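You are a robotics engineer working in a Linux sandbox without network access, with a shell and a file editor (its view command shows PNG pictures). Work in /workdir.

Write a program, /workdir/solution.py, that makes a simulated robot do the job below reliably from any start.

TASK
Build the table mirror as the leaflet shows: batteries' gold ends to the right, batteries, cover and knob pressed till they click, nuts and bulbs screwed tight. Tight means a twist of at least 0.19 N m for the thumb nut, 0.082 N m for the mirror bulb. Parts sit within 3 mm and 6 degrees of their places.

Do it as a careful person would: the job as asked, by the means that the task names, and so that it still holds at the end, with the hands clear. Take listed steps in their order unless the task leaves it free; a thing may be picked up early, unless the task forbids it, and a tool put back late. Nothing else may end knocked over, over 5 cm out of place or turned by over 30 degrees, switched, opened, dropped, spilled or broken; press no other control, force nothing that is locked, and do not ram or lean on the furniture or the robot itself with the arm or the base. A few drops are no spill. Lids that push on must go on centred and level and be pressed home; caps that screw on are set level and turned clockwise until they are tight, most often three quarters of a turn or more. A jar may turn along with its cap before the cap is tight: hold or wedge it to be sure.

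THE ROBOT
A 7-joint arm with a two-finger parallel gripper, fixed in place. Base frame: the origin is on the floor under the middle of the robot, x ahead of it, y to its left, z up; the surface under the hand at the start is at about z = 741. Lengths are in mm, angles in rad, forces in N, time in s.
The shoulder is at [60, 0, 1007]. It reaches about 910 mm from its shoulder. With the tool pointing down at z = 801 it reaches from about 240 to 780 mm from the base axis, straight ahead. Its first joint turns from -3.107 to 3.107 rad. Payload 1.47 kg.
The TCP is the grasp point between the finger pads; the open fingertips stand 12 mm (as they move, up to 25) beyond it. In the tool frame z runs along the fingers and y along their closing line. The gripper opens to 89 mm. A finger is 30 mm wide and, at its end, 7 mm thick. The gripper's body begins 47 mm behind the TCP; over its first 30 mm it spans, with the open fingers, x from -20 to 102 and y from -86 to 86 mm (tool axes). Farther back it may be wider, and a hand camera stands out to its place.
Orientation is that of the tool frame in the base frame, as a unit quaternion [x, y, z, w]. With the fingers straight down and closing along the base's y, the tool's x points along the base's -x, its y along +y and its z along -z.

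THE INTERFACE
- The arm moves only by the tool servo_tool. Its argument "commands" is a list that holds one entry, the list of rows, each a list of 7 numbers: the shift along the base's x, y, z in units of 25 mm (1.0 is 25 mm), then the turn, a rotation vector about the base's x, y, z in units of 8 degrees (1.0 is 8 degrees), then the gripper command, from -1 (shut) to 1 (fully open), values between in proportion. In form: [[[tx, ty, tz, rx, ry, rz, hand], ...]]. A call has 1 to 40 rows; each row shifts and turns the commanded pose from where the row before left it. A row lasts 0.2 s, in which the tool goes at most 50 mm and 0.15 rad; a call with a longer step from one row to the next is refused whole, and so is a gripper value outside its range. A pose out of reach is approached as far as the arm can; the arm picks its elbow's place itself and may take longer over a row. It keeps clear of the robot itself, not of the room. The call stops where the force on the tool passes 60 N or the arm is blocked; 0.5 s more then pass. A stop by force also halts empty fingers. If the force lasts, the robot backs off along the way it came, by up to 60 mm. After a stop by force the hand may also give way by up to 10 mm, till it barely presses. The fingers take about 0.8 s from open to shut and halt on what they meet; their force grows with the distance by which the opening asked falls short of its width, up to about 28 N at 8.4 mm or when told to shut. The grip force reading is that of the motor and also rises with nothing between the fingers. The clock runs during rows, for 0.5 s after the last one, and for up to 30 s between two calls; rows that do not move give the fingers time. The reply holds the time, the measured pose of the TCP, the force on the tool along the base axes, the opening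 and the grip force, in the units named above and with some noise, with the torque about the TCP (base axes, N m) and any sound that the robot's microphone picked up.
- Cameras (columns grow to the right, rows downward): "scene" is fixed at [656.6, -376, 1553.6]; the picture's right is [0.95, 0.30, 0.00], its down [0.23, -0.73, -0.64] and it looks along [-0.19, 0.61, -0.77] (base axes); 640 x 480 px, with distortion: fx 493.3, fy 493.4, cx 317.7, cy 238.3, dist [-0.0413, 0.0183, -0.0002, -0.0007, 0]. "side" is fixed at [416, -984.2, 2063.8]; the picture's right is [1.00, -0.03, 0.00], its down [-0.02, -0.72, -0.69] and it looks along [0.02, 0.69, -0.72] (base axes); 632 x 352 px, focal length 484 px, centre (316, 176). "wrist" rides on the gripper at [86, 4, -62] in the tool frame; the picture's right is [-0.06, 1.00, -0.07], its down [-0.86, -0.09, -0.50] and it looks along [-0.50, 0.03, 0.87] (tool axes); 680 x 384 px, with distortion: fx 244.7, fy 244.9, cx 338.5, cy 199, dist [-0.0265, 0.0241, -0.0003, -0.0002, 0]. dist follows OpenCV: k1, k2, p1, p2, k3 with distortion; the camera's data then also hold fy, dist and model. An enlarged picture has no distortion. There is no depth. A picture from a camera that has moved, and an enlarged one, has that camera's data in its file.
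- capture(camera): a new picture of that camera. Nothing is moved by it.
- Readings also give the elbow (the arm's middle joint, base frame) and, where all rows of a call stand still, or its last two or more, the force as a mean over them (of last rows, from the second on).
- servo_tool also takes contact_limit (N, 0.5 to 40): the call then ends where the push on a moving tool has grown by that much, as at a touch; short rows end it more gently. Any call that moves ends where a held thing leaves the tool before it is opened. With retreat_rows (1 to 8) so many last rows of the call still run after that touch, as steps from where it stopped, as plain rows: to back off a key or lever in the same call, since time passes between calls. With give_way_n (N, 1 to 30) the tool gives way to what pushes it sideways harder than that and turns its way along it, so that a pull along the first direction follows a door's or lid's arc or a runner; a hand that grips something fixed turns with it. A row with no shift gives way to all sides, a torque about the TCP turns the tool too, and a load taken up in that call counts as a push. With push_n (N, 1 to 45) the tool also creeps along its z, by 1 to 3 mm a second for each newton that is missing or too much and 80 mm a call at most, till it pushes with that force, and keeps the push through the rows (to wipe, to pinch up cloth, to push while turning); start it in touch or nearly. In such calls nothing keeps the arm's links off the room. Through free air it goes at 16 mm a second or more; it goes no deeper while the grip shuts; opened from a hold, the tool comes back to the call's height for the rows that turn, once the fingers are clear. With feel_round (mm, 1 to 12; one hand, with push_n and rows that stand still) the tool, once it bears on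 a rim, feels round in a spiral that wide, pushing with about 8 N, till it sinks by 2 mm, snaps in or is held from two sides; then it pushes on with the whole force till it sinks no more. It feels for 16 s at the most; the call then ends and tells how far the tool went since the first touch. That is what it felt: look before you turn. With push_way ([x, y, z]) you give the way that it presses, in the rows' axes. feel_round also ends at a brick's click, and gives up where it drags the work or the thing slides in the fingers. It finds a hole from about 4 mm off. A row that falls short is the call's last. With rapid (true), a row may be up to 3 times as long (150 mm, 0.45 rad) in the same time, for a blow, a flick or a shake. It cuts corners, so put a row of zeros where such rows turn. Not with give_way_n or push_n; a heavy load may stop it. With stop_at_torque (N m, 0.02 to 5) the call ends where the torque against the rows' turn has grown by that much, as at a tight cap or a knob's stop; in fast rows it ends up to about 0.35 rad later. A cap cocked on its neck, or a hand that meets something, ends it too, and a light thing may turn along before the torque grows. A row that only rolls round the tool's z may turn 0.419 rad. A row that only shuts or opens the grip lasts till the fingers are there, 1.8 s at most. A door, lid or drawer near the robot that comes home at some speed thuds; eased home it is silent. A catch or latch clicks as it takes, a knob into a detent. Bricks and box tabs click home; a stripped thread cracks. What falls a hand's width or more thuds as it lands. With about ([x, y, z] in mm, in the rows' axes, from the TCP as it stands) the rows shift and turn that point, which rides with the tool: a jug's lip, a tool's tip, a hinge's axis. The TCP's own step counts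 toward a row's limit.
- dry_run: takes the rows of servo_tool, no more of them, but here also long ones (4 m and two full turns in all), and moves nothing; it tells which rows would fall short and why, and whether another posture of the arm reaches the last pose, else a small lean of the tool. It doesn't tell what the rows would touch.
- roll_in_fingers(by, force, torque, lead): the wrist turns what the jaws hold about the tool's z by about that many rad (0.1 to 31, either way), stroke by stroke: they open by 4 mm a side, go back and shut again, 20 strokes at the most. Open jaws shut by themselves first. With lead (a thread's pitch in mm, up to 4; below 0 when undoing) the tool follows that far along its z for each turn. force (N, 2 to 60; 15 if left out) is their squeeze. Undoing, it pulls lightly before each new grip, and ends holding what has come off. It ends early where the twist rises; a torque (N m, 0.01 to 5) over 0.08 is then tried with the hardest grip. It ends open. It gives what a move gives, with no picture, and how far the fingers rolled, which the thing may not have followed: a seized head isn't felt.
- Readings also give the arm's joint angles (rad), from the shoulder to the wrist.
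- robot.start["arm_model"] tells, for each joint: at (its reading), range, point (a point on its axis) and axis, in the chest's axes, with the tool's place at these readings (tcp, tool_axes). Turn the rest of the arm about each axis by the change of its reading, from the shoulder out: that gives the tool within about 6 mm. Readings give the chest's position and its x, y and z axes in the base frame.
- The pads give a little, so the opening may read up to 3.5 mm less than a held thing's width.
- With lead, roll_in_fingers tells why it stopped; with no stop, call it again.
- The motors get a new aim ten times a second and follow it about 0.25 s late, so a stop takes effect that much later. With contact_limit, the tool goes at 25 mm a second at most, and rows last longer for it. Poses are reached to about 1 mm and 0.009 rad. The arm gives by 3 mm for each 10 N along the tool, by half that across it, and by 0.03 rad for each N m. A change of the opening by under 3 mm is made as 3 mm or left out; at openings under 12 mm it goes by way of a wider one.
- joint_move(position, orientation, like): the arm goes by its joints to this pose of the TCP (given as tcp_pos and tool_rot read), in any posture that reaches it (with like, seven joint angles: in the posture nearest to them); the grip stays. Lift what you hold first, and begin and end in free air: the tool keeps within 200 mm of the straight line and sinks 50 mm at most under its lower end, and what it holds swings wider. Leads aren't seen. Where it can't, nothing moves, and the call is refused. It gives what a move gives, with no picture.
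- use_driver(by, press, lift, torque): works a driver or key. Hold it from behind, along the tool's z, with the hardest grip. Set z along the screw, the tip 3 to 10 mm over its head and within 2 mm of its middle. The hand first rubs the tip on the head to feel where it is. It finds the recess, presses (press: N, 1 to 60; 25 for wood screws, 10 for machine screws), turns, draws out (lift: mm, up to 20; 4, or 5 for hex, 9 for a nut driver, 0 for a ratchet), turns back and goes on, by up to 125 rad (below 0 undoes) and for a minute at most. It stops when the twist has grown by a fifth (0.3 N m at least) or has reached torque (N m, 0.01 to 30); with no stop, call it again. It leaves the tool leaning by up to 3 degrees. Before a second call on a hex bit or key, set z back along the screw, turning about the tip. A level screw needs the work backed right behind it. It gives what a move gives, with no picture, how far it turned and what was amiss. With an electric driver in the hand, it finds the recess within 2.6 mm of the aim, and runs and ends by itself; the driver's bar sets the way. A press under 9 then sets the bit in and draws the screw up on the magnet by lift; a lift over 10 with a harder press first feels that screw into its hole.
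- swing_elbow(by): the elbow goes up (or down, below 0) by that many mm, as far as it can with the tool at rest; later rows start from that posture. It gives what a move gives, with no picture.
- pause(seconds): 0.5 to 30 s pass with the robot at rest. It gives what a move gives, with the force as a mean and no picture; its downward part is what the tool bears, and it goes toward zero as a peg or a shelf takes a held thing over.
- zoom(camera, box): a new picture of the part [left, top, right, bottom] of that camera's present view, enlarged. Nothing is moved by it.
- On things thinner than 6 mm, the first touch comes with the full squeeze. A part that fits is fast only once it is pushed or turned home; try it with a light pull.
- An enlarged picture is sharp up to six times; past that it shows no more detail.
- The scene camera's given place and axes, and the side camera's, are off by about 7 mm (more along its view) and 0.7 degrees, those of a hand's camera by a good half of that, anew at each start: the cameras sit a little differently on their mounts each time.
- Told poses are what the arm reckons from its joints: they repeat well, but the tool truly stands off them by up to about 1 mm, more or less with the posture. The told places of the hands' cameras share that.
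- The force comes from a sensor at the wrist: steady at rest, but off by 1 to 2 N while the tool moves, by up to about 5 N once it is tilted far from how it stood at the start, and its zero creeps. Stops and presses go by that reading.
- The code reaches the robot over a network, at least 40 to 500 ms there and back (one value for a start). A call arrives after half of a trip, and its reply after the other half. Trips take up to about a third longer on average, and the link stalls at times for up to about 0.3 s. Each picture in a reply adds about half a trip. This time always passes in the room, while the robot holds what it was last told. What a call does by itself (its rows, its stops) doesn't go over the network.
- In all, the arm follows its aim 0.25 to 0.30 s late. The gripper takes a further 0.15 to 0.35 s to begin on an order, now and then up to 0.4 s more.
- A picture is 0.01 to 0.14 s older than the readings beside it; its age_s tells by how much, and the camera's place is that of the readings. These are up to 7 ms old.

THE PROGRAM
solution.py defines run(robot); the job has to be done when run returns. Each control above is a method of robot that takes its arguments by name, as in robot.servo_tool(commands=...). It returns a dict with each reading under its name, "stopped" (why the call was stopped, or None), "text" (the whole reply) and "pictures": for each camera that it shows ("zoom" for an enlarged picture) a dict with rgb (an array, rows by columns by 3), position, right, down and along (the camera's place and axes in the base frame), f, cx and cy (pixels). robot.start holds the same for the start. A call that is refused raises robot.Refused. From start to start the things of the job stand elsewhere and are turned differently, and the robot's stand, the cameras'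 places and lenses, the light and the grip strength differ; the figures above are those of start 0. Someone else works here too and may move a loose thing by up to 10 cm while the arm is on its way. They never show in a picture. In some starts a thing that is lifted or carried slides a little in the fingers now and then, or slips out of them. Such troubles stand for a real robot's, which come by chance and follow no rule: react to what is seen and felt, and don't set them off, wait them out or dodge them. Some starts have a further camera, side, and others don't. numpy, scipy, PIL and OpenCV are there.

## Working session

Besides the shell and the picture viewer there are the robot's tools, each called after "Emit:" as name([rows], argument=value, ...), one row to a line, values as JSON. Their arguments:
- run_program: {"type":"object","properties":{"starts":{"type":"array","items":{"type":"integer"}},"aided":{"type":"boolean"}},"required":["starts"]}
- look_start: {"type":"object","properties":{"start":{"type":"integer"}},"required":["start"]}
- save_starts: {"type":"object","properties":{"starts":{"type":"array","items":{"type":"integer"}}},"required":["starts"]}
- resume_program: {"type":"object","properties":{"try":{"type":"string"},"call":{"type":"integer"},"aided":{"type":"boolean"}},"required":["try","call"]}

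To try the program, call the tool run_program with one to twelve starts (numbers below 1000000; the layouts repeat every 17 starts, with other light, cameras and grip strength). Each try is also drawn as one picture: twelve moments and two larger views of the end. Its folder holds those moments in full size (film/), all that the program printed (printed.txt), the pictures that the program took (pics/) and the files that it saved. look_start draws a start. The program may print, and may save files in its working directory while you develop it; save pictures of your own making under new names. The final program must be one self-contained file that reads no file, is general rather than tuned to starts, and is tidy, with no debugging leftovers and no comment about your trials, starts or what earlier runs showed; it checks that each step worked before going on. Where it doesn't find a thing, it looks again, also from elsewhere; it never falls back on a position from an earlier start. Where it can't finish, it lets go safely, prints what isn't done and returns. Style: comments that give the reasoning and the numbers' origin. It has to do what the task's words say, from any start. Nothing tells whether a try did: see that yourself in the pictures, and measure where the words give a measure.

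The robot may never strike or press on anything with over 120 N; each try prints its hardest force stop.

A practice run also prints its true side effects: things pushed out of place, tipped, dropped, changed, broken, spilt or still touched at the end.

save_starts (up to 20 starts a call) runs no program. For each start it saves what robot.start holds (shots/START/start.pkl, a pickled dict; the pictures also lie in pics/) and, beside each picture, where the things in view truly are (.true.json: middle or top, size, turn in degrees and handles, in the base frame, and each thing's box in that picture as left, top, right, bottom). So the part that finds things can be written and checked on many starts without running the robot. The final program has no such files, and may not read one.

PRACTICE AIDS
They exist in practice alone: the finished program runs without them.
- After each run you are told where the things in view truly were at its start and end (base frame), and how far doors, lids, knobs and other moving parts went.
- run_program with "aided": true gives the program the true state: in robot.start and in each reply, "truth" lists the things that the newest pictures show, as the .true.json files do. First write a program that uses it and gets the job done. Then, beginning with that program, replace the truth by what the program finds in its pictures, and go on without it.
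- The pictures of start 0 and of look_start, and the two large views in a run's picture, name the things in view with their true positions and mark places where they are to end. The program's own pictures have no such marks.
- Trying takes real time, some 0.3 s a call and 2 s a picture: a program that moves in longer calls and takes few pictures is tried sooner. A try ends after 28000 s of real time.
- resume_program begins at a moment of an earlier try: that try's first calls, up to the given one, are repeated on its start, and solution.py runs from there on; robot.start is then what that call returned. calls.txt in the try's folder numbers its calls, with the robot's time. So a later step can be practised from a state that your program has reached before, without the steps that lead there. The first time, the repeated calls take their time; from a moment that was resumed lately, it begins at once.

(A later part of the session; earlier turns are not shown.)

```bash
cd /workdir && cat src/g_grasps.py src/e_finding.py; cat tools/sm.py
```

```text
# ---------------------------------------------------------------------------
# Choosing a grasp that has room and reach both where a part lies and where it goes.
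# ---------------------------------------------------------------------------

# A family of grasps: the closing line and the width there, the middle of the gripped faces,
# the leans round the closing line (degrees), how far the fingertips pass that middle (best
# first), how far the pads may sit aside, and an extra cost. Costs only rank the choices. The
# pads give by 2 mm, so they must overlap a flat face by 5. Leaning, a finger's corner fits a gap.
Family = namedtuple("Family", "across width middle leans depths asides cost")
FAMILIES = {
    "battery": [Family(Y, 14, (0, 0, 0), (90, 80, 100), (5.5, 4, 2.5), (0, 6, 12), 0),
                Family(Z, 48.6, (0, 0, 0), (0,), (5, 2, 0, -2), (0, 6, 11, 15), 0.3),
                *(Family(Y, 14, (0, 0, z), (45, 60, 120, 135), (4,), (13,), 0) for z in (-14, -7, 0, 7, 14))],
    "cover": [Family(Y, 12, (0, 0, 8.3), (0,), (4,), (0, 6), 0), Family(Y, 12, (0, 0, 8.3), (12,), (1,), (0,), 1),
              Family(X, 32, (0, 0, 8.3), (0, 12), (4, 1), (0,), 1)],
    "pillar": [Family(across, width, (2, 0, 115), (0, 12, 25, 45), (16, 8, 0), (0,), cost)
               for across, width, cost in ((Y, 20, 0), (-Y, 20, 0), (X, 26, 0.3), (-X, 26, 0.3))],
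    "pane": [Family(Y, 4, (0, 0, 112), (0, 12), (16,), (0,), 0)],
    "bar": [Family(Y, 32, (0, 0, 8), (0,), (6, 3), (0, 12), 0)],
    "nut": [Family(Y, 26.8, (0, 0, 9.2), (0, 10, 20, 30), (7, 4, 1), (0, 5, 9, 12), 0)],
    "knob": [Family(Y, 30, (0, 0, 8.5), (0, 10, 20, 30), (6.5, 3, -1), (0, 5, 9), 0)],
    "cup": [Family(Y, 40, (0, 0, 42), (0, 10, 20, 30, 45), (14, 6), (0, 6), 0)],
    "bulb": [Family(Y, 28, (0, 0, 40), (0, 10, 20), (12, 6), (0, 6), 0),
             Family(Y, 28, (0, 0, 32), (35, 45, 55), (6, 3.5, 1, -1.5), (0,), 0.1),
             Family(Y, 28, (0, 0, 36), (90, 75, 105, 60, 120), (9, 5, 2, 0, -2), (0, 12), 0.2),
             Family(Z, 62, (0, 0, 31), (0,), (9, 5, 2), (0, 6), 1.5)],
}
Grasp = namedtuple("Grasp", "cost T width")                 # T is the tool's pose in the part's axes
Stance = namedtuple("Stance", "cost which opening")         # one of several tool poses, and how wide to open there
Plan = namedtuple("Plan", "cost grasp start opening goal parting")
NO_STANCE = Stance(np.inf, None, None)
STEEPEST = 1.1      # leaning farther, the hand's body is on the table


def grasps(thing):
    found = []
    for family in FAMILIES[thing.kind]:
        down = -X if family.across[2] else -Z
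        square = frame(down, np.cross(family.across, down), np.multiply(family.middle, thing.scale))
        width = family.width * thing.scale
        for lean, depth, aside in itertools.product(family.leans, family.depths, family.asides):
            for signed_lean, signed_aside in itertools.product({lean, -lean}, {aside, -aside}):
                T = square @ turn(np.radians(signed_lean) * Y) @ shift([signed_aside, 0, depth - fingertip(width)])
                found.append(Grasp(family.cost + 0.25 * family.depths.index(depth) + (aside / 12) ** 2, T, width))
    return sorted(found, key=lambda grasp: grasp.cost)


def backed(T, by):
    """The tool pose T, drawn back by the steepest way that keeps the pads in their planes."""
    return shift(by * unit(Z - T[2, 1] * T[:3, 1])) @ T


def stand_off(T, rise):
    """Where the hand waits over its goal T: up, and back so that the camera sees past the part."""
    return shift((rise + 22) * Z - 20 * unit(T[:3, 0] * [1, 1, 0])) @ T


def tilts_of(poses):
    return np.arccos(np.clip(-poses[:, 2, 2], -1, 1))


def best_stance(bench, poses, width, obstacles, rise, limit=np.inf, gaps=(6, 3.5, 2)):
    """The best of these tool poses for the hand to come down to, round something of that width."""
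    tilts = tilts_of(poses)
    usable = np.flatnonzero(tilts < STEEPEST)
    if not len(usable):
        return NO_STANCE
    joints, ease = bench.chain.solve([poses[usable], raised(poses[usable], rise + 12),
                                      [stand_off(T, rise) for T in poses[usable]]])
    ease = ease.reshape(3, -1).min(0)
    costs = np.where(ease > 0, 0.8 * tilts[usable] + 2 * np.maximum(0.25 - ease, 0), np.inf)
    costs += 0.02 * np.abs(joints[:len(usable), 6] - bench.arm.reading["joint angles"][6])
    for failed in bench.failed_grips:       # what has not worked is tried again last
        away = np.linalg.norm(poses[usable, :3, 3] - failed[:3, 3], axis=1)
        costs += 0.5 * (away < 2) + (away < 6) * (np.abs(poses[usable, :3, 1] @ failed[:3, 1]) > 0.95)
    best = NO_STANCE
    for k in np.argsort(costs):
        T = poses[usable[k]]
        if costs[k] >= min(best.cost, limit):
            break
        way = [backed(T, 12)] + [raised(backed(T, 35), by) for by in (0, 30, 65, 105, 145)]
        # 0.5 mm is what poses are known to; with 2 mm there is room to spare.
        shut = hand_hull(round(width)).clearance(T, obstacles, 2)
        for rank, side_gap in enumerate(gaps if shut > 0.5 else ()):
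            hull = hand_hull(round(width + 2 * side_gap))
            room = min(shut, hull.clearance(T, obstacles, 2))
            cost = costs[k] + 0.2 * rank + 0.5 * (2 - room) ** 2
            if (room > 0.5 and cost < min(best.cost, limit) and bench.forearm_room(joints[k], obstacles) > 10
                    and all(hull.clearance(step, obstacles, 1) > 0.5 for step in way)):
                best = Stance(cost, usable[k], width + 2 * side_gap)
    return best


def suits_mounting(kind, grasp):
    """What is screwed must be held along its axis. A battery gets into its well only if held square by its sides."""
    if kind in THREADS:
        return np.abs(grasp.T[:2, 2:]).max() < 1e-3
    return kind != "battery" or np.abs(grasp.T[2, 1:]).max() < 1e-3


def plan_move(bench, thing, choices, rise, to_mount=False, left_out=(), limit=np.inf):
    """The cheapest way to take thing to a goal pose, from the first list of them that has a way, or None."""
    obstacles, turns = bench.obstacles(thing, *left_out), symmetries(thing.kind)
    if thing.lying and len(turns) > 2:
        thing.T = frame(thing.T[:3, 2], Z, thing.T[:3, 3])
    starts, best = thing.T @ turns, None
    options = [grasp for grasp in grasps(thing) if not to_mount or suits_mounting(thing.kind, grasp)]
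    taking = functools.cache(lambda k: best_stance(bench, starts @ options[k].T, options[k].width, obstacles, 22))
    for goals in choices:
        ends = np.concatenate([goal @ turns for goal in goals])
        if to_mount and thing.kind == "battery":        # from a leaning finger it would roll off askew
            ends = ends[np.abs(ends[:, 2, 1]) < 1e-3]
        for k, grasp in enumerate(options):
            if grasp.cost >= limit or tilts_of(ends @ grasp.T).min() >= STEEPEST or taking(k) is NO_STANCE:
                continue
            cost = grasp.cost + taking(k).cost
            leave = best_stance(bench, ends @ grasp.T, grasp.width, obstacles, rise, limit - cost, gaps=(3, 2, 1.5))
            if leave is not NO_STANCE:
                limit = cost + leave.cost
                best = Plan(limit, grasp, starts[taking(k).which], taking(k).opening, ends[leave.which], leave.opening)
        if best:
            break
    return best
# ---------------------------------------------------------------------------
# Finding things: colours give guesses, and the fit of the edges tells which are right.
# ---------------------------------------------------------------------------

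SEEN = 0.6                    # a thing that is there shows about 0.8 of its edges, a wrong guess about 0.4
LYING = turn(np.pi / 2 * Y)
FACES = {"battery": [LYING], "bulb": [np.eye(4), LYING], "cup": [np.eye(4), LYING],
         "pillar": [np.eye(4)] + [LYING @ turn(k * np.pi / 2 * Z) for k in range(4)]}
# What to look for from above, where that differs from the model: the pane's upright ends tell where it stops.
SIGNS = {"leaflet": leaflet_shape(140), "base": Shape(), "pane": pane_shape(end_marks=range(34, 120, 12))}
SIGNS["base"].block((-130, 130), (-70, 70), (0, DECK), WHITE)


def rests(kind, scale):
    """The poses in which a thing can rest on the plane z = 0, with its middle over the origin."""
    shape = SHAPES[kind]
    return [shift(-scale * np.r_[put(T, shape.middle)[:2], put(T, shape.skin)[:, 2].min()]) @ T
            for T in FACES.get(kind, [np.eye(4)])]


def fit_resting(bench, thing, views, reach, height=3.0, resize=0.0):
    """Fit a thing that rests on something: one that stands is upright, one that lies may slope."""
    about = frame(Z, thing.T[:3, 2 if thing.lying else 0], thing.middle)
    tilt = (0, 0.1, 0.15) if thing.lying else (0, 0, 0.15)
    return fit(thing, views, reach, (reach, reach, height), tilt, bench.obstacles(thing), about, resize=resize)


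class Layers:
    """Views laid on horizontal squares round centre. Only what is at a square's height coincides on it."""

    BORDER = 70             # cells of blank margin, more than half of any thing

    def __init__(self, views, centre, radius, cell):
        self.views, self.centre, self.cell = views, centre, cell
        ticks = np.arange(-radius, radius + 1, cell)
        self.grid = centre * [1, 1, 0] + ticks[:, None, None] * X + ticks[None, :, None] * Y
        self.pictures = []          # not a number where they show the hand
        for view in views:
            uv = np.stack(np.meshgrid(*[np.linspace(0, n - 1, n // 8) for n in view.size]), -1)
            hand = view.hand().hide(view.eye, view.on_plane(uv, centre[2]).reshape(-1, 3), 2).reshape(uv.shape[:2])
            self.pictures.append(view.rgb * view.lens.balance)
            self.pictures[-1][cv2.resize(np.float32(hand), view.size) > 0] = np.nan
        self.known = {}

    def _lay(self, pictures, height):
        last, seen = len(self.grid) - 1, []
        corners = np.array([[0, 0], [0, last], [last, 0], [last, last]])
        for view, picture in zip(self.views, pictures):
            q = put(inverse(view.T), self.grid[corners[:, 1], corners[:, 0]] + height * Z)
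            warp = cv2.getPerspectiveTransform(np.float32(view.f * q[:, :2] / q[:, 2:] + view.centre), np.float32(corners))
            seen.append(cv2.warpPerspective(picture, warp, (last + 1, last + 1), borderValue=(np.nan,) * 3))
        return np.array(seen)

    def _mean(self, seen):
        return np.pad(np.nansum(seen, 0) / np.float32(np.isfinite(seen).sum(0) + 0.2), self.BORDER)

    def colours(self, colour, height):
        """How well each place has the colour, in the mean of the views and at the least."""
        if colour not in self.known:
            self.known[colour] = [np.float32(likeness(picture, colour)) for picture in self.pictures]
        if (colour, height) not in self.known:
            seen = self._lay(self.known[colour], height)
            self.known[colour, height] = self._mean(seen), np.pad(np.nan_to_num(np.fmin.reduce(seen), nan=0.5), self.BORDER)
        return self.known[colour, height]

    def edges(self, height):
        """Each place's edge: its strength, up to 1, times the cosine and the sine of twice its normal's heading."""
        if (ANY, height) not in self.known:
            x, y = np.gradient(np.sqrt(self._lay(self.pictures, height) + 8), axis=(1, 2))
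            xx, xy, yy = (np.einsum("...k,...k", a, b) for a, b in ((x, x), (x, y), (y, y)))
            size = xx + yy + 0.5        # grain and noise stay under 0.5
            self.known[ANY, height] = self._mean((xx - yy) / size), self._mean(2 * xy / size)
        return self.known[ANY, height]

    def probes(self, points, table):
        """For each point, its height and the window of a square that it sweeps as its thing is shifted."""
        for i, j, k in np.rint(points / self.cell).astype(int):
            yield table + k * self.cell, np.s_[self.BORDER + i:i - self.BORDER, self.BORDER + j:j - self.BORDER]


def guesses(bench, kind, layers):
    """Poses, the likeliest first, where the kind's colours fill its outline and end there, and a part's edges show."""
    shape, scale = SIGNS.get(kind, SHAPES[kind]), 1.0 if kind == "leaflet" else bench.scale
    cell, found = layers.cell, []
    # Parts may lie on the table, a tray, its ribs, the rack, one another or the base. They score 0.5 to 0.9.
    floors, least = ((1, 6, 12, 18, DECK), 0.33) if kind in KIT else ((0,), 0.15)
    for face, rest in enumerate(rests(kind, scale)):
        rows = shape.edges(put(inverse(rest), 3000 * Z) / scale, shape.radius / 6)
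        coloured, half_span = rows[:, 9] != ANY, np.hypot(*put(rest, rows[:, :3] * scale).T[:2]).max()
        yaws = np.arange(0, 2 * np.pi / (len(symmetries(kind)) if rest[2, 2] > 0.5 else 1), 2 * cell / half_span)
        for yaw, floor in itertools.product(yaws, floors):
            if kind == "leaflet" and level(yaw + np.pi / 2) @ bench.outward(layers.centre) < 0.2:
                continue        # it faces the robot
            score, T = np.zeros(layers.grid.shape[:2], np.float32), raised(turn(yaw * Z), floor * scale) @ rest
            points, outward = put(T, rows[:, :3] * scale), unit(rows[:, 6:9] @ T[:3, :3].T * [1, 1, 0])
            for outside, by in enumerate((-cell, 1.3 * cell)):
                probes = layers.probes((points + by * outward)[coloured], bench.table)
                for colour, (height, window) in zip(rows[coloured, 9], probes):
                    score += np.float32((1 - 2 * outside) / coloured.sum()) * layers.colours(colour, height)[outside][window]
            if kind in KIT:
                for (x, y, _), (height, window) in zip(outward, layers.probes(points, bench.table)):
                    for share, layer in zip((x * x - y * y, 2 * x * y), layers.edges(height)):
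                        score += np.float32(share / len(points)) * layer[window]
                score /= 1 + coloured.any()
            for i, j in np.argwhere((score > least) & (score == cv2.dilate(score, np.ones((9, 9))))):
                found.append((score[i, j], face, yaw, shift(layers.grid[i, j] + bench.table * Z) @ T))
    kept = []
    for _, face, yaw, T in sorted(found, key=lambda guess: -guess[0]):
        thing = Thing(kind, T, scale)
        if all(face != f or abs(wrap(yaw - a)) > 1.2 or np.hypot(*(thing.middle - p)[:2]) > 6 * cell for f, a, p in kept):
            kept.append((face, yaw, thing.middle))
            yield thing


def find(bench, kind, count, layers, resize=0.0, least=SEEN):
    """Add up to count things of this kind to the bench; return them."""
    def new(thing):
        return all(other.solids().distance([thing.middle])[0] > 0
                   and (other.kind not in KIT and kind in KIT or np.linalg.norm(other.middle - thing.middle) > 5 * layers.cell)
                   for other in bench.things)

    tried = itertools.islice(filter(new, guesses(bench, kind, layers)), 4 + 4 * count)
    rated = [(fit_resting(bench, thing, layers.views, 2.5 * layers.cell, 3 if kind in KIT else 0.5, resize), thing)
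             for thing in tried]
    found = []
    for share, thing in sorted(rated, key=lambda pair: -pair[0]):
        if share > least and new(thing) and len(found) < count:
            found.append(thing)
            bench.things.append(thing)
    return found
"""sm.py run [starts]: setbacks and lay-outs per seat"""
import sys,re,glob,itertools
run=sys.argv[1]
for f in sorted(glob.glob(f'/workdir/runs/{run}_start*/log.txt'),key=lambda f:int(re.search(r'start(\d+)',f)[1])):
    st=re.search(r'start(\d+)',f)[1]
    if sys.argv[2:] and st not in sys.argv[2:]: continue
    ev=[]; cur='prep'; t=0
    for l in open(f):
        if m:=re.match(r'===== mount (.*) t (\d+)',l): cur,t=m[1],m[2]
        elif m:=re.match(r'SETBACK in (\w+) : (.*)',l): ev.append((cur,m[1]+':'+re.sub(r'\b(the|is|its) ','',m[2])[:34],t))
        elif 'Traceback' in l: ev.append((cur,'EXC',t))
        elif 'thud' in l: ev.append((cur,'thud',t))
    out=[]
    for c,g in itertools.groupby(ev,lambda e:e[0]):
        g=list(g); out.append(f'{c}@{g[0][2]}: '+', '.join(k+(f' x{n}' if (n:=len(list(h)))>1 else '') for k,h in itertools.groupby(e[1] for e in g)))
    print(f'#{st}',' | '.join(out))
```

Emit:
run_program(starts=[34,35,38,39,40,41,42,45,46,47,49,101], aided=true)

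```text
start 34: the program ran to its end; ended at 1860 s after 794 calls; force stops 0; side effects: none; picture: runs/016_start34/film.png
truly, at the start (base frame, mm): table mirror base middle [430.0, 304.0, 832.0], turned -53.0 degrees; grooved pillar middle [130.0, 511.0, 807.0], turned -56.0 degrees; grooved pillar middle [181.0, 430.0, 807.0], turned -35.0 degrees; mirror pane middle [206.0, 534.0, 804.0], turned 133.0 degrees; light bar middle [110.0, 436.0, 767.0], turned 125.0 degrees; brush cup middle [643.0, -76.0, 772.0], turned 48.0 degrees; battery middle [539.0, 30.0, 756.0], turned 138.0 degrees; battery middle [506.0, -12.0, 752.0], turned 51.0 degrees; battery cover middle [576.0, -31.0, 752.0], turned -140.0 degrees; thumb nut middle [558.0, 80.0, 752.0], turned 104.0 degrees; thumb nut middle [600.0, 47.0, 752.0], turned -142.0 degrees; mirror bulb middle [605.0, 103.0, 778.0], turned 74.0 degrees; mirror bulb middle [672.0, 112.0, 754.0], turned -132.0 degrees; mirror bulb middle [710.0, 8.0, 778.0], turned 150.0 degrees; dimmer knob middle [697.0, -45.0, 754.0], turned 176.0 degrees; bulb and battery tray middle [610.0, 3.0, 750.0], turned -42.0 degrees
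truly, at the end (base frame, mm): table mirror base middle [406.0, 309.0, 832.0], turned -73.0 degrees; grooved pillar middle [473.0, 232.0, 832.0], turned 107.0 degrees; grooved pillar middle [420.0, 409.0, 832.0], turned -73.0 degrees; mirror pane middle [447.0, 321.0, 834.0], turned 107.0 degrees; light bar middle [447.0, 321.0, 907.0], turned 107.0 degrees; brush cup middle [356.0, 377.0, 796.0], turned -127.0 degrees; battery middle [395.0, 305.0, 759.0], turned -72.0 degrees; battery middle [370.0, 298.0, 759.0], turned -73.0 degrees; battery cover middle [383.0, 302.0, 777.0], turned -73.0 degrees; thumb nut middle [419.0, 411.0, 915.0], turned 94.0 degrees; thumb nut middle [473.0, 230.0, 915.0], turned 176.0 degrees; mirror bulb middle [432.0, 368.0, 938.0], turned -146.0 degrees; mirror bulb middle [461.0, 274.0, 938.0], turned -11.0 degrees; mirror bulb middle [447.0, 321.0, 938.0], turned -60.0 degrees; dimmer knob middle [402.0, 224.0, 779.0], turned 27.0 degrees
The table mirror is built.

start 35: the program ran to its end; ended at 2111 s after 799 calls; force stops 0; side effects: none; picture: runs/016_start35/film.png
truly, at the start (base frame, mm): table mirror base middle [447.0, 401.0, 845.0], turned -40.0 degrees; grooved pillar middle [89.0, 646.0, 817.0], turned -54.0 degrees; grooved pillar middle [236.0, 575.0, 817.0], turned -57.0 degrees; mirror pane middle [206.0, 666.0, 814.0], turned 143.0 degrees; light bar middle [104.0, 549.0, 771.0], turned 133.0 degrees; brush cup middle [741.0, 73.0, 777.0], turned -11.0 degrees; battery middle [619.0, 307.0, 755.0], turned -126.0 degrees; battery middle [578.0, 162.0, 755.0], turned -96.0 degrees; battery cover middle [645.0, 146.0, 755.0], turned -87.0 degrees; thumb nut middle [751.0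, 207.0, 755.0], turned -66.0 degrees; thumb nut middle [690.0, 220.0, 755.0], turned -180.0 degrees; mirror bulb middle [659.0, 303.0, 784.0], turned 90.0 degrees; mirror bulb middle [730.0, 262.0, 784.0], turned -144.0 degrees; mirror bulb middle [811.0, 163.0, 762.0], turned -59.0 degrees; dimmer knob middle [617.0, 234.0, 756.0], turned -47.0 degrees
truly, at the end (base frame, mm): table mirror base middle [447.0, 401.0, 845.0], turned -40.0 degrees; grooved pillar middle [559.0, 368.0, 845.0], turned 140.0 degrees; grooved pillar middle [398.0, 506.0, 845.0], turned -41.0 degrees; mirror pane middle [478.0, 436.0, 847.0], turned -41.0 degrees; light bar middle [477.0, 436.0, 931.0], turned -40.0 degrees; brush cup middle [357.0, 436.0, 805.0], turned 81.0 degrees; battery middle [619.0, 307.0, 755.0], turned -126.0 degrees; battery middle [578.0, 162.0, 755.0], turned -96.0 degrees; battery cover middle [429.0, 379.0, 783.0], turned -40.0 degrees; thumb nut middle [561.0, 367.0, 940.0], turned -128.0 degrees; thumb nut middle [396.0, 507.0, 940.0], turned 164.0 degrees; mirror bulb middle [435.0, 473.0, 967.0], turned -9.0 degrees; mirror bulb middle [477.0, 436.0, 968.0], turned 169.0 degrees; mirror bulb middle [520.0, 400.0, 967.0], turned 73.0 degrees; dimmer knob middle [496.0, 317.0, 785.0], turned 135.0 degrees; bulb and battery tray middle [689.0, 192.0, 752.0], turned -30.0 degrees
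gave up rear battery
gave up front battery
The table mirror is built.

start 38: the program ran to its end; ended at 2054 s after 1060 calls; force stops 0; side effects: none; picture: runs/016_start38/film.png
truly, at the start (base frame, mm): table mirror base middle [453.0, 282.0, 837.0], turned -67.0 degrees; grooved pillar middle [203.0, 588.0, 809.0], turned -64.0 degrees; grooved pillar middle [291.0, 459.0, 809.0], turned -49.0 degrees; mirror pane middle [327.0, 575.0, 806.0], turned 125.0 degrees; light bar middle [198.0, 497.0, 763.0], turned 129.0 degrees; brush cup middle [612.0, -128.0, 769.0], turned -50.0 degrees; battery middle [544.0, 39.0, 751.0], turned -54.0 degrees; battery middle [647.0, 28.0, 747.0], turned -73.0 degrees; battery cover middle [551.0, -42.0, 747.0], turned 22.0 degrees; thumb nut middle [558.0, 103.0, 747.0], turned 154.0 degrees; thumb nut middle [685.0, -41.0, 747.0], turned 88.0 degrees; mirror bulb middle [598.0, 140.0, 772.0], turned -77.0 degrees; mirror bulb middle [744.0, 119.0, 748.0], turned 26.0 degrees; mirror bulb middle [741.0, -67.0, 754.0], turned 120.0 degrees; dimmer knob middle [663.0, -90.0, 748.0], turned -3.0 degrees; mirror frame tray middle [255.0, 525.0, 748.0], turned -55.0 degrees
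truly, at the end (base frame, mm): table mirror base middle [453.0, 282.0, 837.0], turned -67.0 degrees; grooved pillar middle [538.0, 204.0, 837.0], turned 113.0 degrees; grooved pillar middle [454.0, 396.0, 837.0], turned -67.0 degrees; mirror pane middle [327.0, 575.0, 806.0], turned 125.0 degrees; light bar middle [198.0, 497.0, 763.0], turned 129.0 degrees; brush cup middle [612.0, -128.0, 769.0], turned -50.0 degrees; battery middle [441.0, 276.0, 754.0], turned -67.0 degrees; battery middle [413.0, 265.0, 754.0], turned -67.0 degrees; battery cover middle [427.0, 271.0, 775.0], turned 113.0 degrees; thumb nut middle [558.0, 103.0, 747.0], turned 154.0 degrees; thumb nut middle [685.0, -41.0, 747.0], turned 88.0 degrees; mirror bulb middle [598.0, 140.0, 772.0], turned -77.0 degrees; mirror bulb middle [744.0, 119.0, 748.0], turned 26.0 degrees; mirror bulb middle [741.0, -67.0, 754.0], turned 120.0 degrees; dimmer knob middle [663.0, -90.0, 748.0], turned -3.0 degrees
Stopped, since the right pillar does not sit in its place.

start 39: the program ran to its end; ended at 1831 s after 778 calls; force stops 0; side effects: none; picture: runs/016_start39/film.png
truly, at the start (base frame, mm): table mirror base middle [327.0, 448.0, 836.0], turned -19.0 degrees; grooved pillar middle [-16.0, 638.0, 810.0], turned -36.0 degrees; grooved pillar middle [73.0, 585.0, 810.0], turned -38.0 degrees; mirror pane middle [79.0, 682.0, 807.0], turned 146.0 degrees; light bar middle [-4.0, 559.0, 767.0], turned 155.0 degrees; brush cup middle [616.0, 141.0, 772.0], turned 13.0 degrees; battery middle [479.0, 243.0, 755.0], turned 152.0 degrees; battery middle [453.0, 195.0, 751.0], turned -133.0 degrees; battery cover middle [542.0, 177.0, 751.0], turned 25.0 degrees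; thumb nut middle [625.0, 239.0, 751.0], turned -129.0 degrees; thumb nut middle [571.0, 249.0, 751.0], turned 36.0 degrees; mirror bulb middle [495.0, 360.0, 758.0], turned -31.0 degrees; mirror bulb middle [596.0, 301.0, 778.0], turned 162.0 degrees; mirror bulb middle [710.0, 274.0, 775.0], turned 104.0 degrees; dimmer knob middle [498.0, 297.0, 753.0], turned -65.0 degrees; mirror frame tray middle [33.0, 613.0, 753.0], turned -34.0 degrees
truly, at the end (base frame, mm): table mirror base middle [329.0, 448.0, 836.0], turned -20.0 degrees; grooved pillar middle [438.0, 455.0, 836.0], turned 160.0 degrees; grooved pillar middle [251.0, 525.0, 836.0], turned -21.0 degrees; mirror pane middle [345.0, 489.0, 838.0], turned 160.0 degrees; light bar middle [345.0, 490.0, 917.0], turned 159.0 degrees; brush cup middle [237.0, 449.0, 798.0], turned -179.0 degrees; battery middle [325.0, 436.0, 758.0], turned -22.0 degrees; battery middle [315.0, 410.0, 758.0], turned -20.0 degrees; battery cover middle [320.0, 423.0, 778.0], turned -21.0 degrees; thumb nut middle [440.0, 454.0, 926.0], turned 143.0 degrees; thumb nut middle [250.0, 525.0, 926.0], turned -48.0 degrees; mirror bulb middle [395.0, 472.0, 951.0], turned 8.0 degrees; mirror bulb middle [296.0, 509.0, 951.0], turned -130.0 degrees; mirror bulb middle [345.0, 490.0, 951.0], turned 175.0 degrees; dimmer knob middle [399.0, 389.0, 779.0], turned 128.0 degrees; table mirror leaflet middle [588.0, 539.0, 872.0], turned -39.0 degrees
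The table mirror is built.

start 40: the program ran to its end; ended at 775 s after 499 calls; force stops 0; side effects: none; picture: runs/016_start40/film.png
truly, at the start (base frame, mm): table mirror base middle [417.0, 290.0, 838.0], turned -43.0 degrees; grooved pillar middle [116.0, 506.0, 810.0], turned -35.0 degrees; grooved pillar middle [168.0, 412.0, 810.0], turned -55.0 degrees; mirror pane middle [195.0, 522.0, 807.0], turned 137.0 degrees; light bar middle [90.0, 401.0, 765.0], turned -50.0 degrees; brush cup middle [666.0, -34.0, 771.0], turned -60.0 degrees; battery middle [534.0, 141.0, 749.0], turned 47.0 degrees; battery middle [539.0, 72.0, 749.0], turned 68.0 degrees; battery cover middle [604.0, 32.0, 749.0], turned 149.0 degrees; thumb nut middle [581.0, 123.0, 749.0], turned 148.0 degrees; thumb nut middle [659.0, 128.0, 749.0], turned -68.0 degrees; mirror bulb middle [608.0, 220.0, 774.0], turned 137.0 degrees; mirror bulb middle [711.0, 84.0, 756.0], turned 48.0 degrees; mirror bulb middle [791.0, 140.0, 750.0], turned -141.0 degrees; dimmer knob middle [723.0, 11.0, 751.0], turned 87.0 degrees; mirror frame tray middle [135.0, 459.0, 751.0], turned -43.0 degrees
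truly, at the end (base frame, mm): table mirror base middle [417.0, 290.0, 838.0], turned -43.0 degrees; grooved pillar middle [525.0, 253.0, 838.0], turned 136.0 degrees; grooved pillar middle [373.0, 395.0, 838.0], turned -44.0 degrees; mirror pane middle [402.0, 478.0, 823.0], turned 59.0 degrees; light bar middle [90.0, 400.0, 765.0], turned -51.0 degrees; brush cup middle [667.0, -34.0, 771.0], turned -61.0 degrees; battery middle [408.0, 281.0, 756.0], turned -44.0 degrees; battery middle [388.0, 259.0, 756.0], turned -43.0 degrees; battery cover middle [398.0, 270.0, 777.0], turned 137.0 degrees; thumb nut middle [581.0, 124.0, 749.0], turned 147.0 degrees; thumb nut middle [660.0, 128.0, 749.0], turned -68.0 degrees; mirror bulb middle [609.0, 220.0, 774.0], turned 137.0 degrees; mirror bulb middle [712.0, 84.0, 756.0], turned 48.0 degrees; mirror bulb middle [791.0, 140.0, 750.0], turned -141.0 degrees; dimmer knob middle [723.0, 11.0, 751.0], turned 86.0 degrees; table mirror leaflet middle [757.0, 442.0, 869.0], turned -38.0 degrees
Stopped, since the pane is no longer where it was.

start 41: the program ran to its end; ended at 2493 s after 1212 calls; force stops 0; side effects: none; picture: runs/016_start41/film.png
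truly, at the start (base frame, mm): table mirror base middle [441.0, 287.0, 839.0], turned -126.0 degrees; grooved pillar middle [106.0, 571.0, 812.0], turned -30.0 degrees; grooved pillar middle [231.0, 507.0, 812.0], turned -46.0 degrees; mirror pane middle [207.0, 597.0, 809.0], turned 139.0 degrees; light bar middle [104.0, 493.0, 769.0], turned -39.0 degrees; brush cup middle [687.0, 28.0, 774.0], turned -116.0 degrees; battery middle [503.0, 165.0, 753.0], turned 37.0 degrees; battery middle [618.0, -15.0, 753.0], turned -140.0 degrees; battery cover middle [556.0, 34.0, 753.0], turned -120.0 degrees; thumb nut middle [566.0, 163.0, 753.0], turned 21.0 degrees; thumb nut middle [578.0, 94.0, 753.0], turned 74.0 degrees; mirror bulb middle [628.0, 56.0, 759.0], turned -75.0 degrees; mirror bulb middle [648.0, 134.0, 780.0], turned -145.0 degrees; mirror bulb middle [713.0, 108.0, 777.0], turned -35.0 degrees; dimmer knob middle [634.0, 21.0, 755.0], turned -62.0 degrees; table mirror leaflet middle [737.0, 413.0, 873.0], turned -45.0 degrees
truly, at the end (base frame, mm): table mirror base middle [441.0, 286.0, 839.0], turned -126.0 degrees; grooved pillar middle [420.0, 179.0, 839.0], turned 54.0 degrees; grooved pillar middle [537.0, 341.0, 839.0], turned -126.0 degrees; mirror pane middle [478.0, 259.0, 841.0], turned -126.0 degrees; light bar middle [478.0, 259.0, 920.0], turned -126.0 degrees; brush cup middle [468.0, 375.0, 800.0], turned 66.0 degrees; battery middle [431.0, 293.0, 761.0], turned -125.0 degrees; battery middle [408.0, 310.0, 761.0], turned -125.0 degrees; battery cover middle [420.0, 302.0, 780.0], turned -126.0 degrees; thumb nut middle [538.0, 343.0, 929.0], turned 26.0 degrees; thumb nut middle [418.0, 177.0, 929.0], turned 4.0 degrees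; mirror bulb middle [271.0, 294.0, 754.0], turned -60.0 degrees; mirror bulb middle [509.0, 302.0, 954.0], turned -161.0 degrees; mirror bulb middle [478.0, 259.0, 954.0], turned -39.0 degrees; dimmer knob middle [366.0, 234.0, 781.0], turned -29.0 degrees
gave up right bulb
The table mirror is built.

start 42: the program ran to its end; ended at 3357 s after 1454 calls; force stops 0; side effects: none; picture: runs/016_start42/film.png
truly, at the start (base frame, mm): table mirror base middle [405.0, 416.0, 843.0], turned -24.0 degrees; grooved pillar middle [125.0, 609.0, 818.0], turned -56.0 degrees; grooved pillar middle [184.0, 560.0, 818.0], turned -29.0 degrees; mirror pane middle [193.0, 637.0, 814.0], turned 149.0 degrees; light bar middle [123.0, 521.0, 776.0], turned 144.0 degrees; brush cup middle [641.0, 83.0, 781.0], turned 42.0 degrees; battery middle [583.0, 241.0, 761.0], turned 59.0 degrees; battery middle [640.0, 257.0, 761.0], turned -169.0 degrees; battery cover middle [610.0, 155.0, 761.0], turned -152.0 degrees; thumb nut middle [626.0, 311.0, 761.0], turned 23.0 degrees; thumb nut middle [666.0, 201.0, 761.0], turned 96.0 degrees; mirror bulb middle [611.0, 393.0, 762.0], turned -29.0 degrees; mirror bulb middle [747.0, 303.0, 762.0], turned -61.0 degrees; mirror bulb middle [777.0, 138.0, 769.0], turned -124.0 degrees; dimmer knob middle [727.0, 126.0, 762.0], turned -93.0 degrees; bulb and battery tray middle [645.0, 193.0, 759.0], turned -60.0 degrees
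truly, at the end (base frame, mm): table mirror base middle [407.0, 418.0, 843.0], turned -23.0 degrees; grooved pillar middle [512.0, 420.0, 843.0], turned 157.0 degrees; grooved pillar middle [336.0, 494.0, 843.0], turned -24.0 degrees; mirror pane middle [424.0, 457.0, 845.0], turned 157.0 degrees; light bar middle [424.0, 457.0, 920.0], turned 157.0 degrees; brush cup middle [319.0, 423.0, 806.0], turned -16.0 degrees; battery middle [403.0, 407.0, 768.0], turned -23.0 degrees; battery middle [392.0, 382.0, 768.0], turned -23.0 degrees; battery cover middle [397.0, 394.0, 787.0], turned -23.0 degrees; thumb nut middle [334.0, 495.0, 929.0], turned 25.0 degrees; thumb nut middle [514.0, 419.0, 929.0], turned 76.0 degrees; mirror bulb middle [377.0, 477.0, 953.0], turned 70.0 degrees; mirror bulb middle [424.0, 457.0, 953.0], turned 30.0 degrees; mirror bulb middle [470.0, 437.0, 953.0], turned -125.0 degrees; dimmer knob middle [472.0, 358.0, 788.0], turned -16.0 degrees; table mirror leaflet middle [708.0, 520.0, 882.0], turned -37.0 degrees
The table mirror is built.

start 45: the program ran to its end; ended at 2528 s after 1239 calls; force stops 0; side effects: none; picture: runs/016_start45/film.png
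truly, at the start (base frame, mm): table mirror base middle [494.0, 230.0, 847.0], turned -52.0 degrees; grooved pillar middle [234.0, 475.0, 820.0], turned -54.0 degrees; grooved pillar middle [276.0, 377.0, 820.0], turned -71.0 degrees; mirror pane middle [305.0, 467.0, 817.0], turned 121.0 degrees; light bar middle [199.0, 396.0, 778.0], turned 109.0 degrees; brush cup middle [641.0, -175.0, 783.0], turned 25.0 degrees; battery middle [563.0, -26.0, 762.0], turned -133.0 degrees; battery middle [673.0, -83.0, 762.0], turned 131.0 degrees; battery cover middle [585.0, -110.0, 762.0], turned 43.0 degrees; thumb nut middle [726.0, -129.0, 762.0], turned 23.0 degrees; thumb nut middle [651.0, -14.0, 762.0], turned -143.0 degrees; mirror bulb middle [667.0, 136.0, 763.0], turned 52.0 degrees; mirror bulb middle [693.0, -9.0, 789.0], turned 65.0 degrees; mirror bulb middle [767.0, -103.0, 786.0], turned -43.0 degrees; dimmer knob middle [575.0, 39.0, 763.0], turned -71.0 degrees; bulb and battery tray middle [637.0, -60.0, 760.0], turned -47.0 degrees
truly, at the end (base frame, mm): table mirror base middle [494.0, 230.0, 847.0], turned -52.0 degrees; grooved pillar middle [591.0, 180.0, 847.0], turned 127.0 degrees; grooved pillar middle [469.0, 335.0, 847.0], turned -52.0 degrees; mirror pane middle [530.0, 257.0, 849.0], turned -52.0 degrees; light bar middle [529.0, 257.0, 927.0], turned 128.0 degrees; brush cup middle [418.0, 279.0, 809.0], turned -157.0 degrees; battery middle [485.0, 223.0, 769.0], turned -51.0 degrees; battery middle [463.0, 205.0, 769.0], turned -52.0 degrees; battery cover middle [474.0, 214.0, 788.0], turned 128.0 degrees; thumb nut middle [592.0, 178.0, 936.0], turned -178.0 degrees; thumb nut middle [467.0, 337.0, 936.0], turned 71.0 degrees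; mirror bulb middle [443.0, 58.0, 763.0], turned -60.0 degrees; mirror bulb middle [497.0, 298.0, 961.0], turned -174.0 degrees; mirror bulb middle [529.0, 257.0, 961.0], turned 84.0 degrees; dimmer knob middle [524.0, 144.0, 790.0], turned -156.0 degrees; table mirror leaflet middle [844.0, 248.0, 882.0], turned -60.0 degrees
gave up right bulb
The table mirror is built.

start 46: the program did not end by itself; ended at 95 s after 83 calls; force stops 0; side effects: none; picture: runs/016_start46/film.png
truly, at the start (base frame, mm): table mirror base middle [470.0, 221.0, 834.0], turned -82.0 degrees; grooved pillar middle [261.0, 502.0, 809.0], turned -72.0 degrees; grooved pillar middle [320.0, 402.0, 809.0], turned -55.0 degrees; mirror pane middle [326.0, 496.0, 806.0], turned 124.0 degrees; light bar middle [207.0, 417.0, 768.0], turned 124.0 degrees; brush cup middle [634.0, -131.0, 773.0], turned 43.0 degrees; battery middle [567.0, 3.0, 757.0], turned 118.0 degrees; battery middle [528.0, -17.0, 757.0], turned 118.0 degrees; battery cover middle [581.0, -82.0, 753.0], turned -72.0 degrees; thumb nut middle [677.0, -66.0, 753.0], turned -155.0 degrees; thumb nut middle [633.0, -47.0, 753.0], turned 71.0 degrees; mirror bulb middle [634.0, 96.0, 770.0], turned 32.0 degrees; mirror bulb middle [703.0, 43.0, 787.0], turned 152.0 degrees; mirror bulb middle [725.0, -78.0, 779.0], turned -33.0 degrees; dimmer knob middle [619.0, 25.0, 754.0], turned -178.0 degrees; bulb and battery tray middle [626.0, -48.0, 751.0], turned -62.0 degrees
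truly, at the end (base frame, mm): table mirror base middle [470.0, 221.0, 834.0], turned -82.0 degrees; grooved pillar middle [261.0, 502.0, 809.0], turned -72.0 degrees; grooved pillar middle [320.0, 402.0, 809.0], turned -55.0 degrees; mirror pane middle [326.0, 496.0, 806.0], turned 124.0 degrees; light bar middle [207.0, 417.0, 768.0], turned 124.0 degrees; brush cup middle [634.0, -131.0, 773.0], turned 43.0 degrees; battery middle [567.0, 3.0, 757.0], turned 118.0 degrees; battery middle [528.0, -17.0, 757.0], turned 118.0 degrees; battery cover middle [581.0, -82.0, 753.0], turned -72.0 degrees; thumb nut middle [677.0, -66.0, 753.0], turned -155.0 degrees; thumb nut middle [633.0, -47.0, 753.0], turned 71.0 degrees; mirror bulb middle [634.0, 96.0, 770.0], turned 32.0 degrees; mirror bulb middle [703.0, 43.0, 787.0], turned 152.0 degrees; mirror bulb middle [725.0, -78.0, 779.0], turned -33.0 degrees; dimmer knob middle [619.0, 25.0, 754.0], turned -178.0 degrees; mirror frame tray middle [260.0, 452.0, 754.0], turned -56.0 degrees

start 47: the program ran to its end; ended at 2535 s after 1193 calls; force stops 0; side effects: none; picture: runs/016_start47/film.png
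truly, at the start (base frame, mm): table mirror base middle [449.0, -69.0, 833.0], turned -80.0 degrees; grooved pillar middle [415.0, 301.0, 805.0], turned -102.0 degrees; grooved pillar middle [398.0, 161.0, 805.0], turned -110.0 degrees; mirror pane middle [469.0, 242.0, 802.0], turned 87.0 degrees; light bar middle [310.0, 260.0, 761.0], turned -92.0 degrees; brush cup middle [417.0, -486.0, 766.0], turned -169.0 degrees; battery middle [401.0, -311.0, 744.0], turned 13.0 degrees; battery middle [357.0, -331.0, 744.0], turned 97.0 degrees; battery cover middle [403.0, -404.0, 745.0], turned -128.0 degrees; thumb nut middle [474.0, -317.0, 745.0], turned 63.0 degrees; thumb nut middle [485.0, -484.0, 745.0], turned -79.0 degrees; mirror bulb middle [530.0, -297.0, 773.0], turned -134.0 degrees; mirror bulb middle [541.0, -375.0, 773.0], turned -160.0 degrees; mirror bulb middle [642.0, -493.0, 745.0], turned 0.0 degrees; dimmer knob middle [496.0, -354.0, 746.0], turned -98.0 degrees; bulb and battery tray middle [463.0, -385.0, 742.0], turned -83.0 degrees
truly, at the end (base frame, mm): table mirror base middle [449.0, -69.0, 833.0], turned -80.0 degrees; grooved pillar middle [512.0, -163.0, 833.0], turned 102.0 degrees; grooved pillar middle [477.0, 40.0, 833.0], turned -81.0 degrees; mirror pane middle [494.0, -61.0, 835.0], turned 100.0 degrees; light bar middle [495.0, -62.0, 916.0], turned -81.0 degrees; brush cup middle [403.0, 13.0, 793.0], turned -85.0 degrees; battery middle [436.0, -72.0, 753.0], turned -80.0 degrees; battery middle [407.0, -76.0, 752.0], turned -79.0 degrees; battery cover middle [422.0, -74.0, 772.0], turned -81.0 degrees; thumb nut middle [477.0, 42.0, 925.0], turned -29.0 degrees; thumb nut middle [512.0, -165.0, 925.0], turned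 -131.0 degrees; mirror bulb middle [486.0, -8.0, 952.0], turned 153.0 degrees; mirror bulb middle [495.0, -62.0, 952.0], turned 130.0 degrees; mirror bulb middle [423.0, -402.0, 751.0], turned -120.0 degrees; dimmer knob middle [433.0, -163.0, 774.0], turned 68.0 degrees; bulb and battery tray middle [463.0, -385.0, 742.0], turned -83.0 degrees
gave up right bulb
The table mirror is built.

start 49: the program did not end by itself; ended at 111 s after 83 calls; force stops 0; side effects: none; picture: runs/016_start49/film.png
truly, at the start (base frame, mm): table mirror base middle [519.0, -51.0, 826.0], turned -97.0 degrees; grooved pillar middle [358.0, 289.0, 801.0], turned -82.0 degrees; grooved pillar middle [394.0, 211.0, 801.0], turned -84.0 degrees; mirror pane middle [449.0, 256.0, 799.0], turned 100.0 degrees; light bar middle [319.0, 235.0, 762.0], turned -74.0 degrees; brush cup middle [451.0, -495.0, 766.0], turned -90.0 degrees; battery middle [471.0, -313.0, 747.0], turned 91.0 degrees; battery middle [409.0, -326.0, 747.0], turned -138.0 degrees; battery cover middle [452.0, -415.0, 747.0], turned -158.0 degrees; thumb nut middle [511.0, -292.0, 747.0], turned 63.0 degrees; thumb nut middle [517.0, -353.0, 747.0], turned 167.0 degrees; mirror bulb middle [506.0, -327.0, 753.0], turned -79.0 degrees; mirror bulb middle [563.0, -361.0, 772.0], turned 167.0 degrees; mirror bulb middle [574.0, -471.0, 754.0], turned -88.0 degrees; dimmer knob middle [502.0, -478.0, 748.0], turned -13.0 degrees; bulb and battery tray middle [494.0, -378.0, 745.0], turned -76.0 degrees
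truly, at the end (base frame, mm): table mirror base middle [519.0, -51.0, 826.0], turned -97.0 degrees; grooved pillar middle [358.0, 289.0, 801.0], turned -82.0 degrees; grooved pillar middle [394.0, 211.0, 801.0], turned -84.0 degrees; mirror pane middle [449.0, 256.0, 799.0], turned 100.0 degrees; light bar middle [319.0, 235.0, 762.0], turned -74.0 degrees; brush cup middle [451.0, -495.0, 766.0], turned -90.0 degrees; battery middle [471.0, -313.0, 747.0], turned 91.0 degrees; battery middle [409.0, -326.0, 747.0], turned -138.0 degrees; battery cover middle [452.0, -415.0, 747.0], turned -158.0 degrees; thumb nut middle [511.0, -292.0, 747.0], turned 63.0 degrees; thumb nut middle [517.0, -353.0, 747.0], turned 167.0 degrees; mirror bulb middle [506.0, -327.0, 753.0], turned -79.0 degrees; mirror bulb middle [563.0, -361.0, 772.0], turned 167.0 degrees; mirror bulb middle [574.0, -471.0, 754.0], turned -88.0 degrees; dimmer knob middle [502.0, -478.0, 748.0], turned -13.0 degrees; bulb and battery tray middle [494.0, -378.0, 745.0], turned -76.0 degrees

start 101: the program did not end by itself; ended at 102 s after 84 calls; force stops 0; side effects: none; picture: runs/016_start101/film.png
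truly, at the start (base frame, mm): table mirror base middle [509.0, 398.0, 842.0], turned -126.0 degrees; grooved pillar middle [214.0, 627.0, 816.0], turned -23.0 degrees; grooved pillar middle [277.0, 525.0, 816.0], turned -36.0 degrees; mirror pane middle [281.0, 635.0, 813.0], turned 131.0 degrees; light bar middle [179.0, 542.0, 774.0], turned 129.0 degrees; brush cup middle [774.0, 148.0, 779.0], turned -116.0 degrees; battery middle [610.0, 227.0, 762.0], turned 146.0 degrees; battery middle [585.0, 189.0, 758.0], turned 70.0 degrees; battery cover middle [682.0, 137.0, 758.0], turned 44.0 degrees; thumb nut middle [602.0, 286.0, 758.0], turned 114.0 degrees; thumb nut middle [722.0, 181.0, 758.0], turned 41.0 degrees; mirror bulb middle [668.0, 313.0, 785.0], turned -174.0 degrees; mirror bulb middle [730.0, 271.0, 785.0], turned 120.0 degrees; mirror bulb middle [756.0, 198.0, 767.0], turned -126.0 degrees; dimmer knob middle [701.0, 221.0, 760.0], turned -99.0 degrees; mirror frame tray middle [219.0, 582.0, 760.0], turned -49.0 degrees
truly, at the end (base frame, mm): table mirror base middle [509.0, 398.0, 842.0], turned -126.0 degrees; grooved pillar middle [214.0, 627.0, 816.0], turned -23.0 degrees; grooved pillar middle [277.0, 525.0, 816.0], turned -36.0 degrees; mirror pane middle [281.0, 635.0, 813.0], turned 131.0 degrees; light bar middle [179.0, 542.0, 774.0], turned 129.0 degrees; brush cup middle [774.0, 148.0, 779.0], turned -116.0 degrees; battery middle [610.0, 227.0, 762.0], turned 146.0 degrees; battery middle [585.0, 189.0, 758.0], turned 70.0 degrees; battery cover middle [682.0, 137.0, 758.0], turned 44.0 degrees; thumb nut middle [602.0, 286.0, 758.0], turned 114.0 degrees; thumb nut middle [722.0, 181.0, 758.0], turned 41.0 degrees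; mirror bulb middle [668.0, 313.0, 785.0], turned -174.0 degrees; mirror bulb middle [730.0, 271.0, 785.0], turned 120.0 degrees; mirror bulb middle [756.0, 198.0, 767.0], turned -126.0 degrees; dimmer knob middle [701.0, 221.0, 760.0], turned -99.0 degrees; mirror frame tray middle [219.0, 582.0, 760.0], turned -49.0 degrees
```

```bash
cd /workdir; for s in 46 49 101; do echo "-- $s"; ls runs/016_start$s; cat runs/016_start$s/printed.txt | tail -3; tail -3 runs/016_start$s/log.txt | cut -c1-200; done; python3 tools/sm.py 016
```

```text
-- 46
calls.txt
film
film.png
log.txt
pics
printed.txt
rec.pkl
solution.py
 > find bar   t 94.8
  fit 108 bar v41+12 r 5.0 share 0.89 at [206.88 416.9  769.06] moved [ 0.84 -1.28  1.87] turn [ 0.    0.   -0.49] 
  fit 109 bar v41+12 r 5.0 share 0.60 at [234.17 374.48 769.5 ] moved [-1.87  0.3   2.31] turn [ 0.    0.   -0.46] 
-- 49
calls.txt
film
film.png
log.txt
pics
printed.txt
rec.pkl
solution.py
  fit 87 bulb v41+12 r 5.0 share 0.92 at [ 506.46 -326.83  754.9 ] moved [-0.8  -0.05 -0.73] turn [-0.43 -3.96  1.51] 
  fit 88 bulb v41+12 r 5.0 share 0.84 at [ 573.   -471.86  755.88] moved [-0.25  0.93  0.25] turn [ 0.44 -2.76  1.07] 
  fit 89 bulb v41+12 r 5.0 share 0.69 at [ 499.06 -326.11  754.03] moved [-0.19  0.68 -1.6 ] turn [-0.26 -2.63  0.98] 
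-- 101
calls.txt
film
film.png
log.txt
pics
printed.txt
rec.pkl
solution.py
  fit 100 pillar v41+12 r 5.0 share 0.38 at [223.42 533.07 772.22] moved [2.83 0.4  6.88] turn [-0.1  -0.1   1.27] 
 < find [array([214., 627., 816.]), array([277., 525., 816.])] cpu 8.5
 > find bar   t 101.5
#34 cup@1669: take:cup has been moved, inspect:cup no longer where it was
#35 rear battery@121: make_room:fingers cannot get at battery x5 | front battery@340: make_room:fingers cannot get at battery x5 | right pillar@652: check_seat:right pillar does not sit in place
#38 right pillar@536: check_seat:right pillar does not sit in place, inspect:pillar no longer where it was x4, mount:no pillar to be found, inspect:pillar no longer where it was x3, mount:no pillar to be found, check_seat:right pillar does not sit in place
#39 cup@1660: inspect:cup no longer where it was
#40 pane@495: take:pane has been moved x2, set_down:arm does not get there, take:pane has been moved, inspect:pane no longer where it was
#41 rear battery@78: inspect:battery no longer where it was | right bulb@1460: mount:bulb cannot be gripped as it must  x5
#42 prep@0: inspect:pillar no longer where it was x4 | right pillar@1050: inspect:pillar no longer where it was x5 | right bulb@2830: take:fingers did not get bulb
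#45 right bulb@1476: mount:bulb cannot be gripped as it must  x5
#46 
#47 right bulb@1398: mount:bulb cannot be gripped as it must  x5
#49 
#101 
```

```bash
cd /workdir && cp -r src tmp/src_016; dmesg 2>/dev/null | tail -3; cat /sys/fs/cgroup/memory.events 2>/dev/null | tr '\n' ' '; cat tools/lg.py | head -30; python3 tools/lg.py 016 41 'right bulb' -n -q | head -60 | cut -c1-170
```

```text
"""lg.py run start [section-regex] [-a]: compact log"""
import sys,re
f=f'/workdir/runs/{sys.argv[1]}_start{sys.argv[2]}/log.txt'; pat=sys.argv[3] if len(sys.argv)>3 and sys.argv[3][0]!='-' else '.'
on=pat=='.'
for l in open(f):
    l=l.rstrip()
    if l.startswith('====='): on=bool(re.search(pat,l))
    if not on: continue
    if l.startswith('   .'):
        if '-q' in sys.argv and 'heard' not in l: continue
        if '-a' not in sys.argv and not re.search(r"heard|stopped|roll_|push_n",l): continue
        l=re.sub(r"the force on the tool changed.*","touch",l); l=re.sub(r" q3,7 \S+ \S+","",l); l=l.replace("'contact_limit'","cl")
        if '-m' not in sys.argv: l=re.sub(r" M \[.*?\]","",l)
    if l.startswith('  fit') and ('-q' in sys.argv or '-n' in sys.argv): continue
    l=re.sub(r"np\.\w+\((.*?)\)",r"\1",l); l=re.sub(r"(\.\d\d)\d{3,}",r"\1",l)
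    l=re.sub(r"\[([^\]]*)\]",lambda m:'['+re.sub(r"-?\d+\.\d*",lambda x:'%g'%(round(float(x[0]),2 if '-m' in sys.argv else 1)+0),m[1]).replace(',','').strip()+']',l)
    print(re.sub(r" +"," ",l)[:420])
===== mount right bulb t 1460.4
 > inspect bulb t 1460.4
 > offset right bulb bulb t 1469.4
 < offset [262.1 -164.7 89.2] cpu 0.0
 > plan_move bulb t 1469.4
 < plan_move None cpu 0.0
 > lay_out bulb t 1469.4
 > plan_move bulb t 1469.4
 < plan_move None cpu 0.7
 > plan_move bulb t 1469.4
 > plan_move bulb t 1469.4
 < plan_move None cpu 0.6
 > plan_move bulb t 1469.4
 < plan_move ('cost 2.43 g0.85 w29 open 41 part 35 tilt 36 55', array([1.2 0 33.5])) cpu 0.6
 < plan_move ('cost 1.25 g0.95 w29 open 41 part 35 tilt 20 0', array([0 0 36.8])) cpu 3.7
 > take bulb t 1469.4
 > set_down t 1487.7
 > inspect bulb t 1507.2
 > offset right bulb bulb t 1512.8
 < offset [181.4 -170.8 89.5] cpu 0.0
 > plan_move bulb t 1512.8
 < plan_move None cpu 0.0
 > lay_out bulb t 1512.8
 > plan_move bulb t 1512.8
 < plan_move None cpu 0.8
 > plan_move bulb t 1512.8
 > plan_move bulb t 1512.8
 < plan_move None cpu 0.6
 > plan_move bulb t 1512.8
 < plan_move ('cost 2.43 g0.85 w29 open 41 part 35 tilt 36 55', array([1.2 0 33.5])) cpu 0.6
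 < plan_move ('cost 0.37 g0.20 w29 open 41 part 35 tilt 1 0', array([9 0 36.8])) cpu 2.8
 > take bulb t 1512.8
 > set_down t 1531.0
 > inspect bulb t 1543.4
 > offset right bulb bulb t 1548.5
 < offset [175.5 -170.6 89.5] cpu 0.0
 > plan_move bulb t 1548.5
 < plan_move None cpu 0.0
 > lay_out bulb t 1548.5
 > plan_move bulb t 1548.5
 < plan_move None cpu 0.8
 > plan_move bulb t 1548.5
 > plan_move bulb t 1548.5
 < plan_move None cpu 0.6
 > plan_move bulb t 1548.5
 < plan_move ('cost 2.43 g0.85 w29 open 41 part 35 tilt 36 55', array([1.2 0 33.5])) cpu 0.6
 < plan_move ('cost 0.37 g0.20 w29 open 41 part 35 tilt 0 0', array([9 0 36.8])) cpu 2.8
 > take bulb t 1548.5
 > set_down t 1566.1
 > inspect bulb t 1578.6
 > offset right bulb bulb t 1583.7
 < offset [175.6 -170.7 89.5] cpu 0.0
 > plan_move bulb t 1583.7
 < plan_move None cpu 0.0
 > lay_out bulb t 1583.7
 > plan_move bulb t 1583.7
 < plan_move None cpu 0.8
 > plan_move bulb t 1583.7
 > plan_move bulb t 1583.7
 < plan_move None cpu 0.7
```

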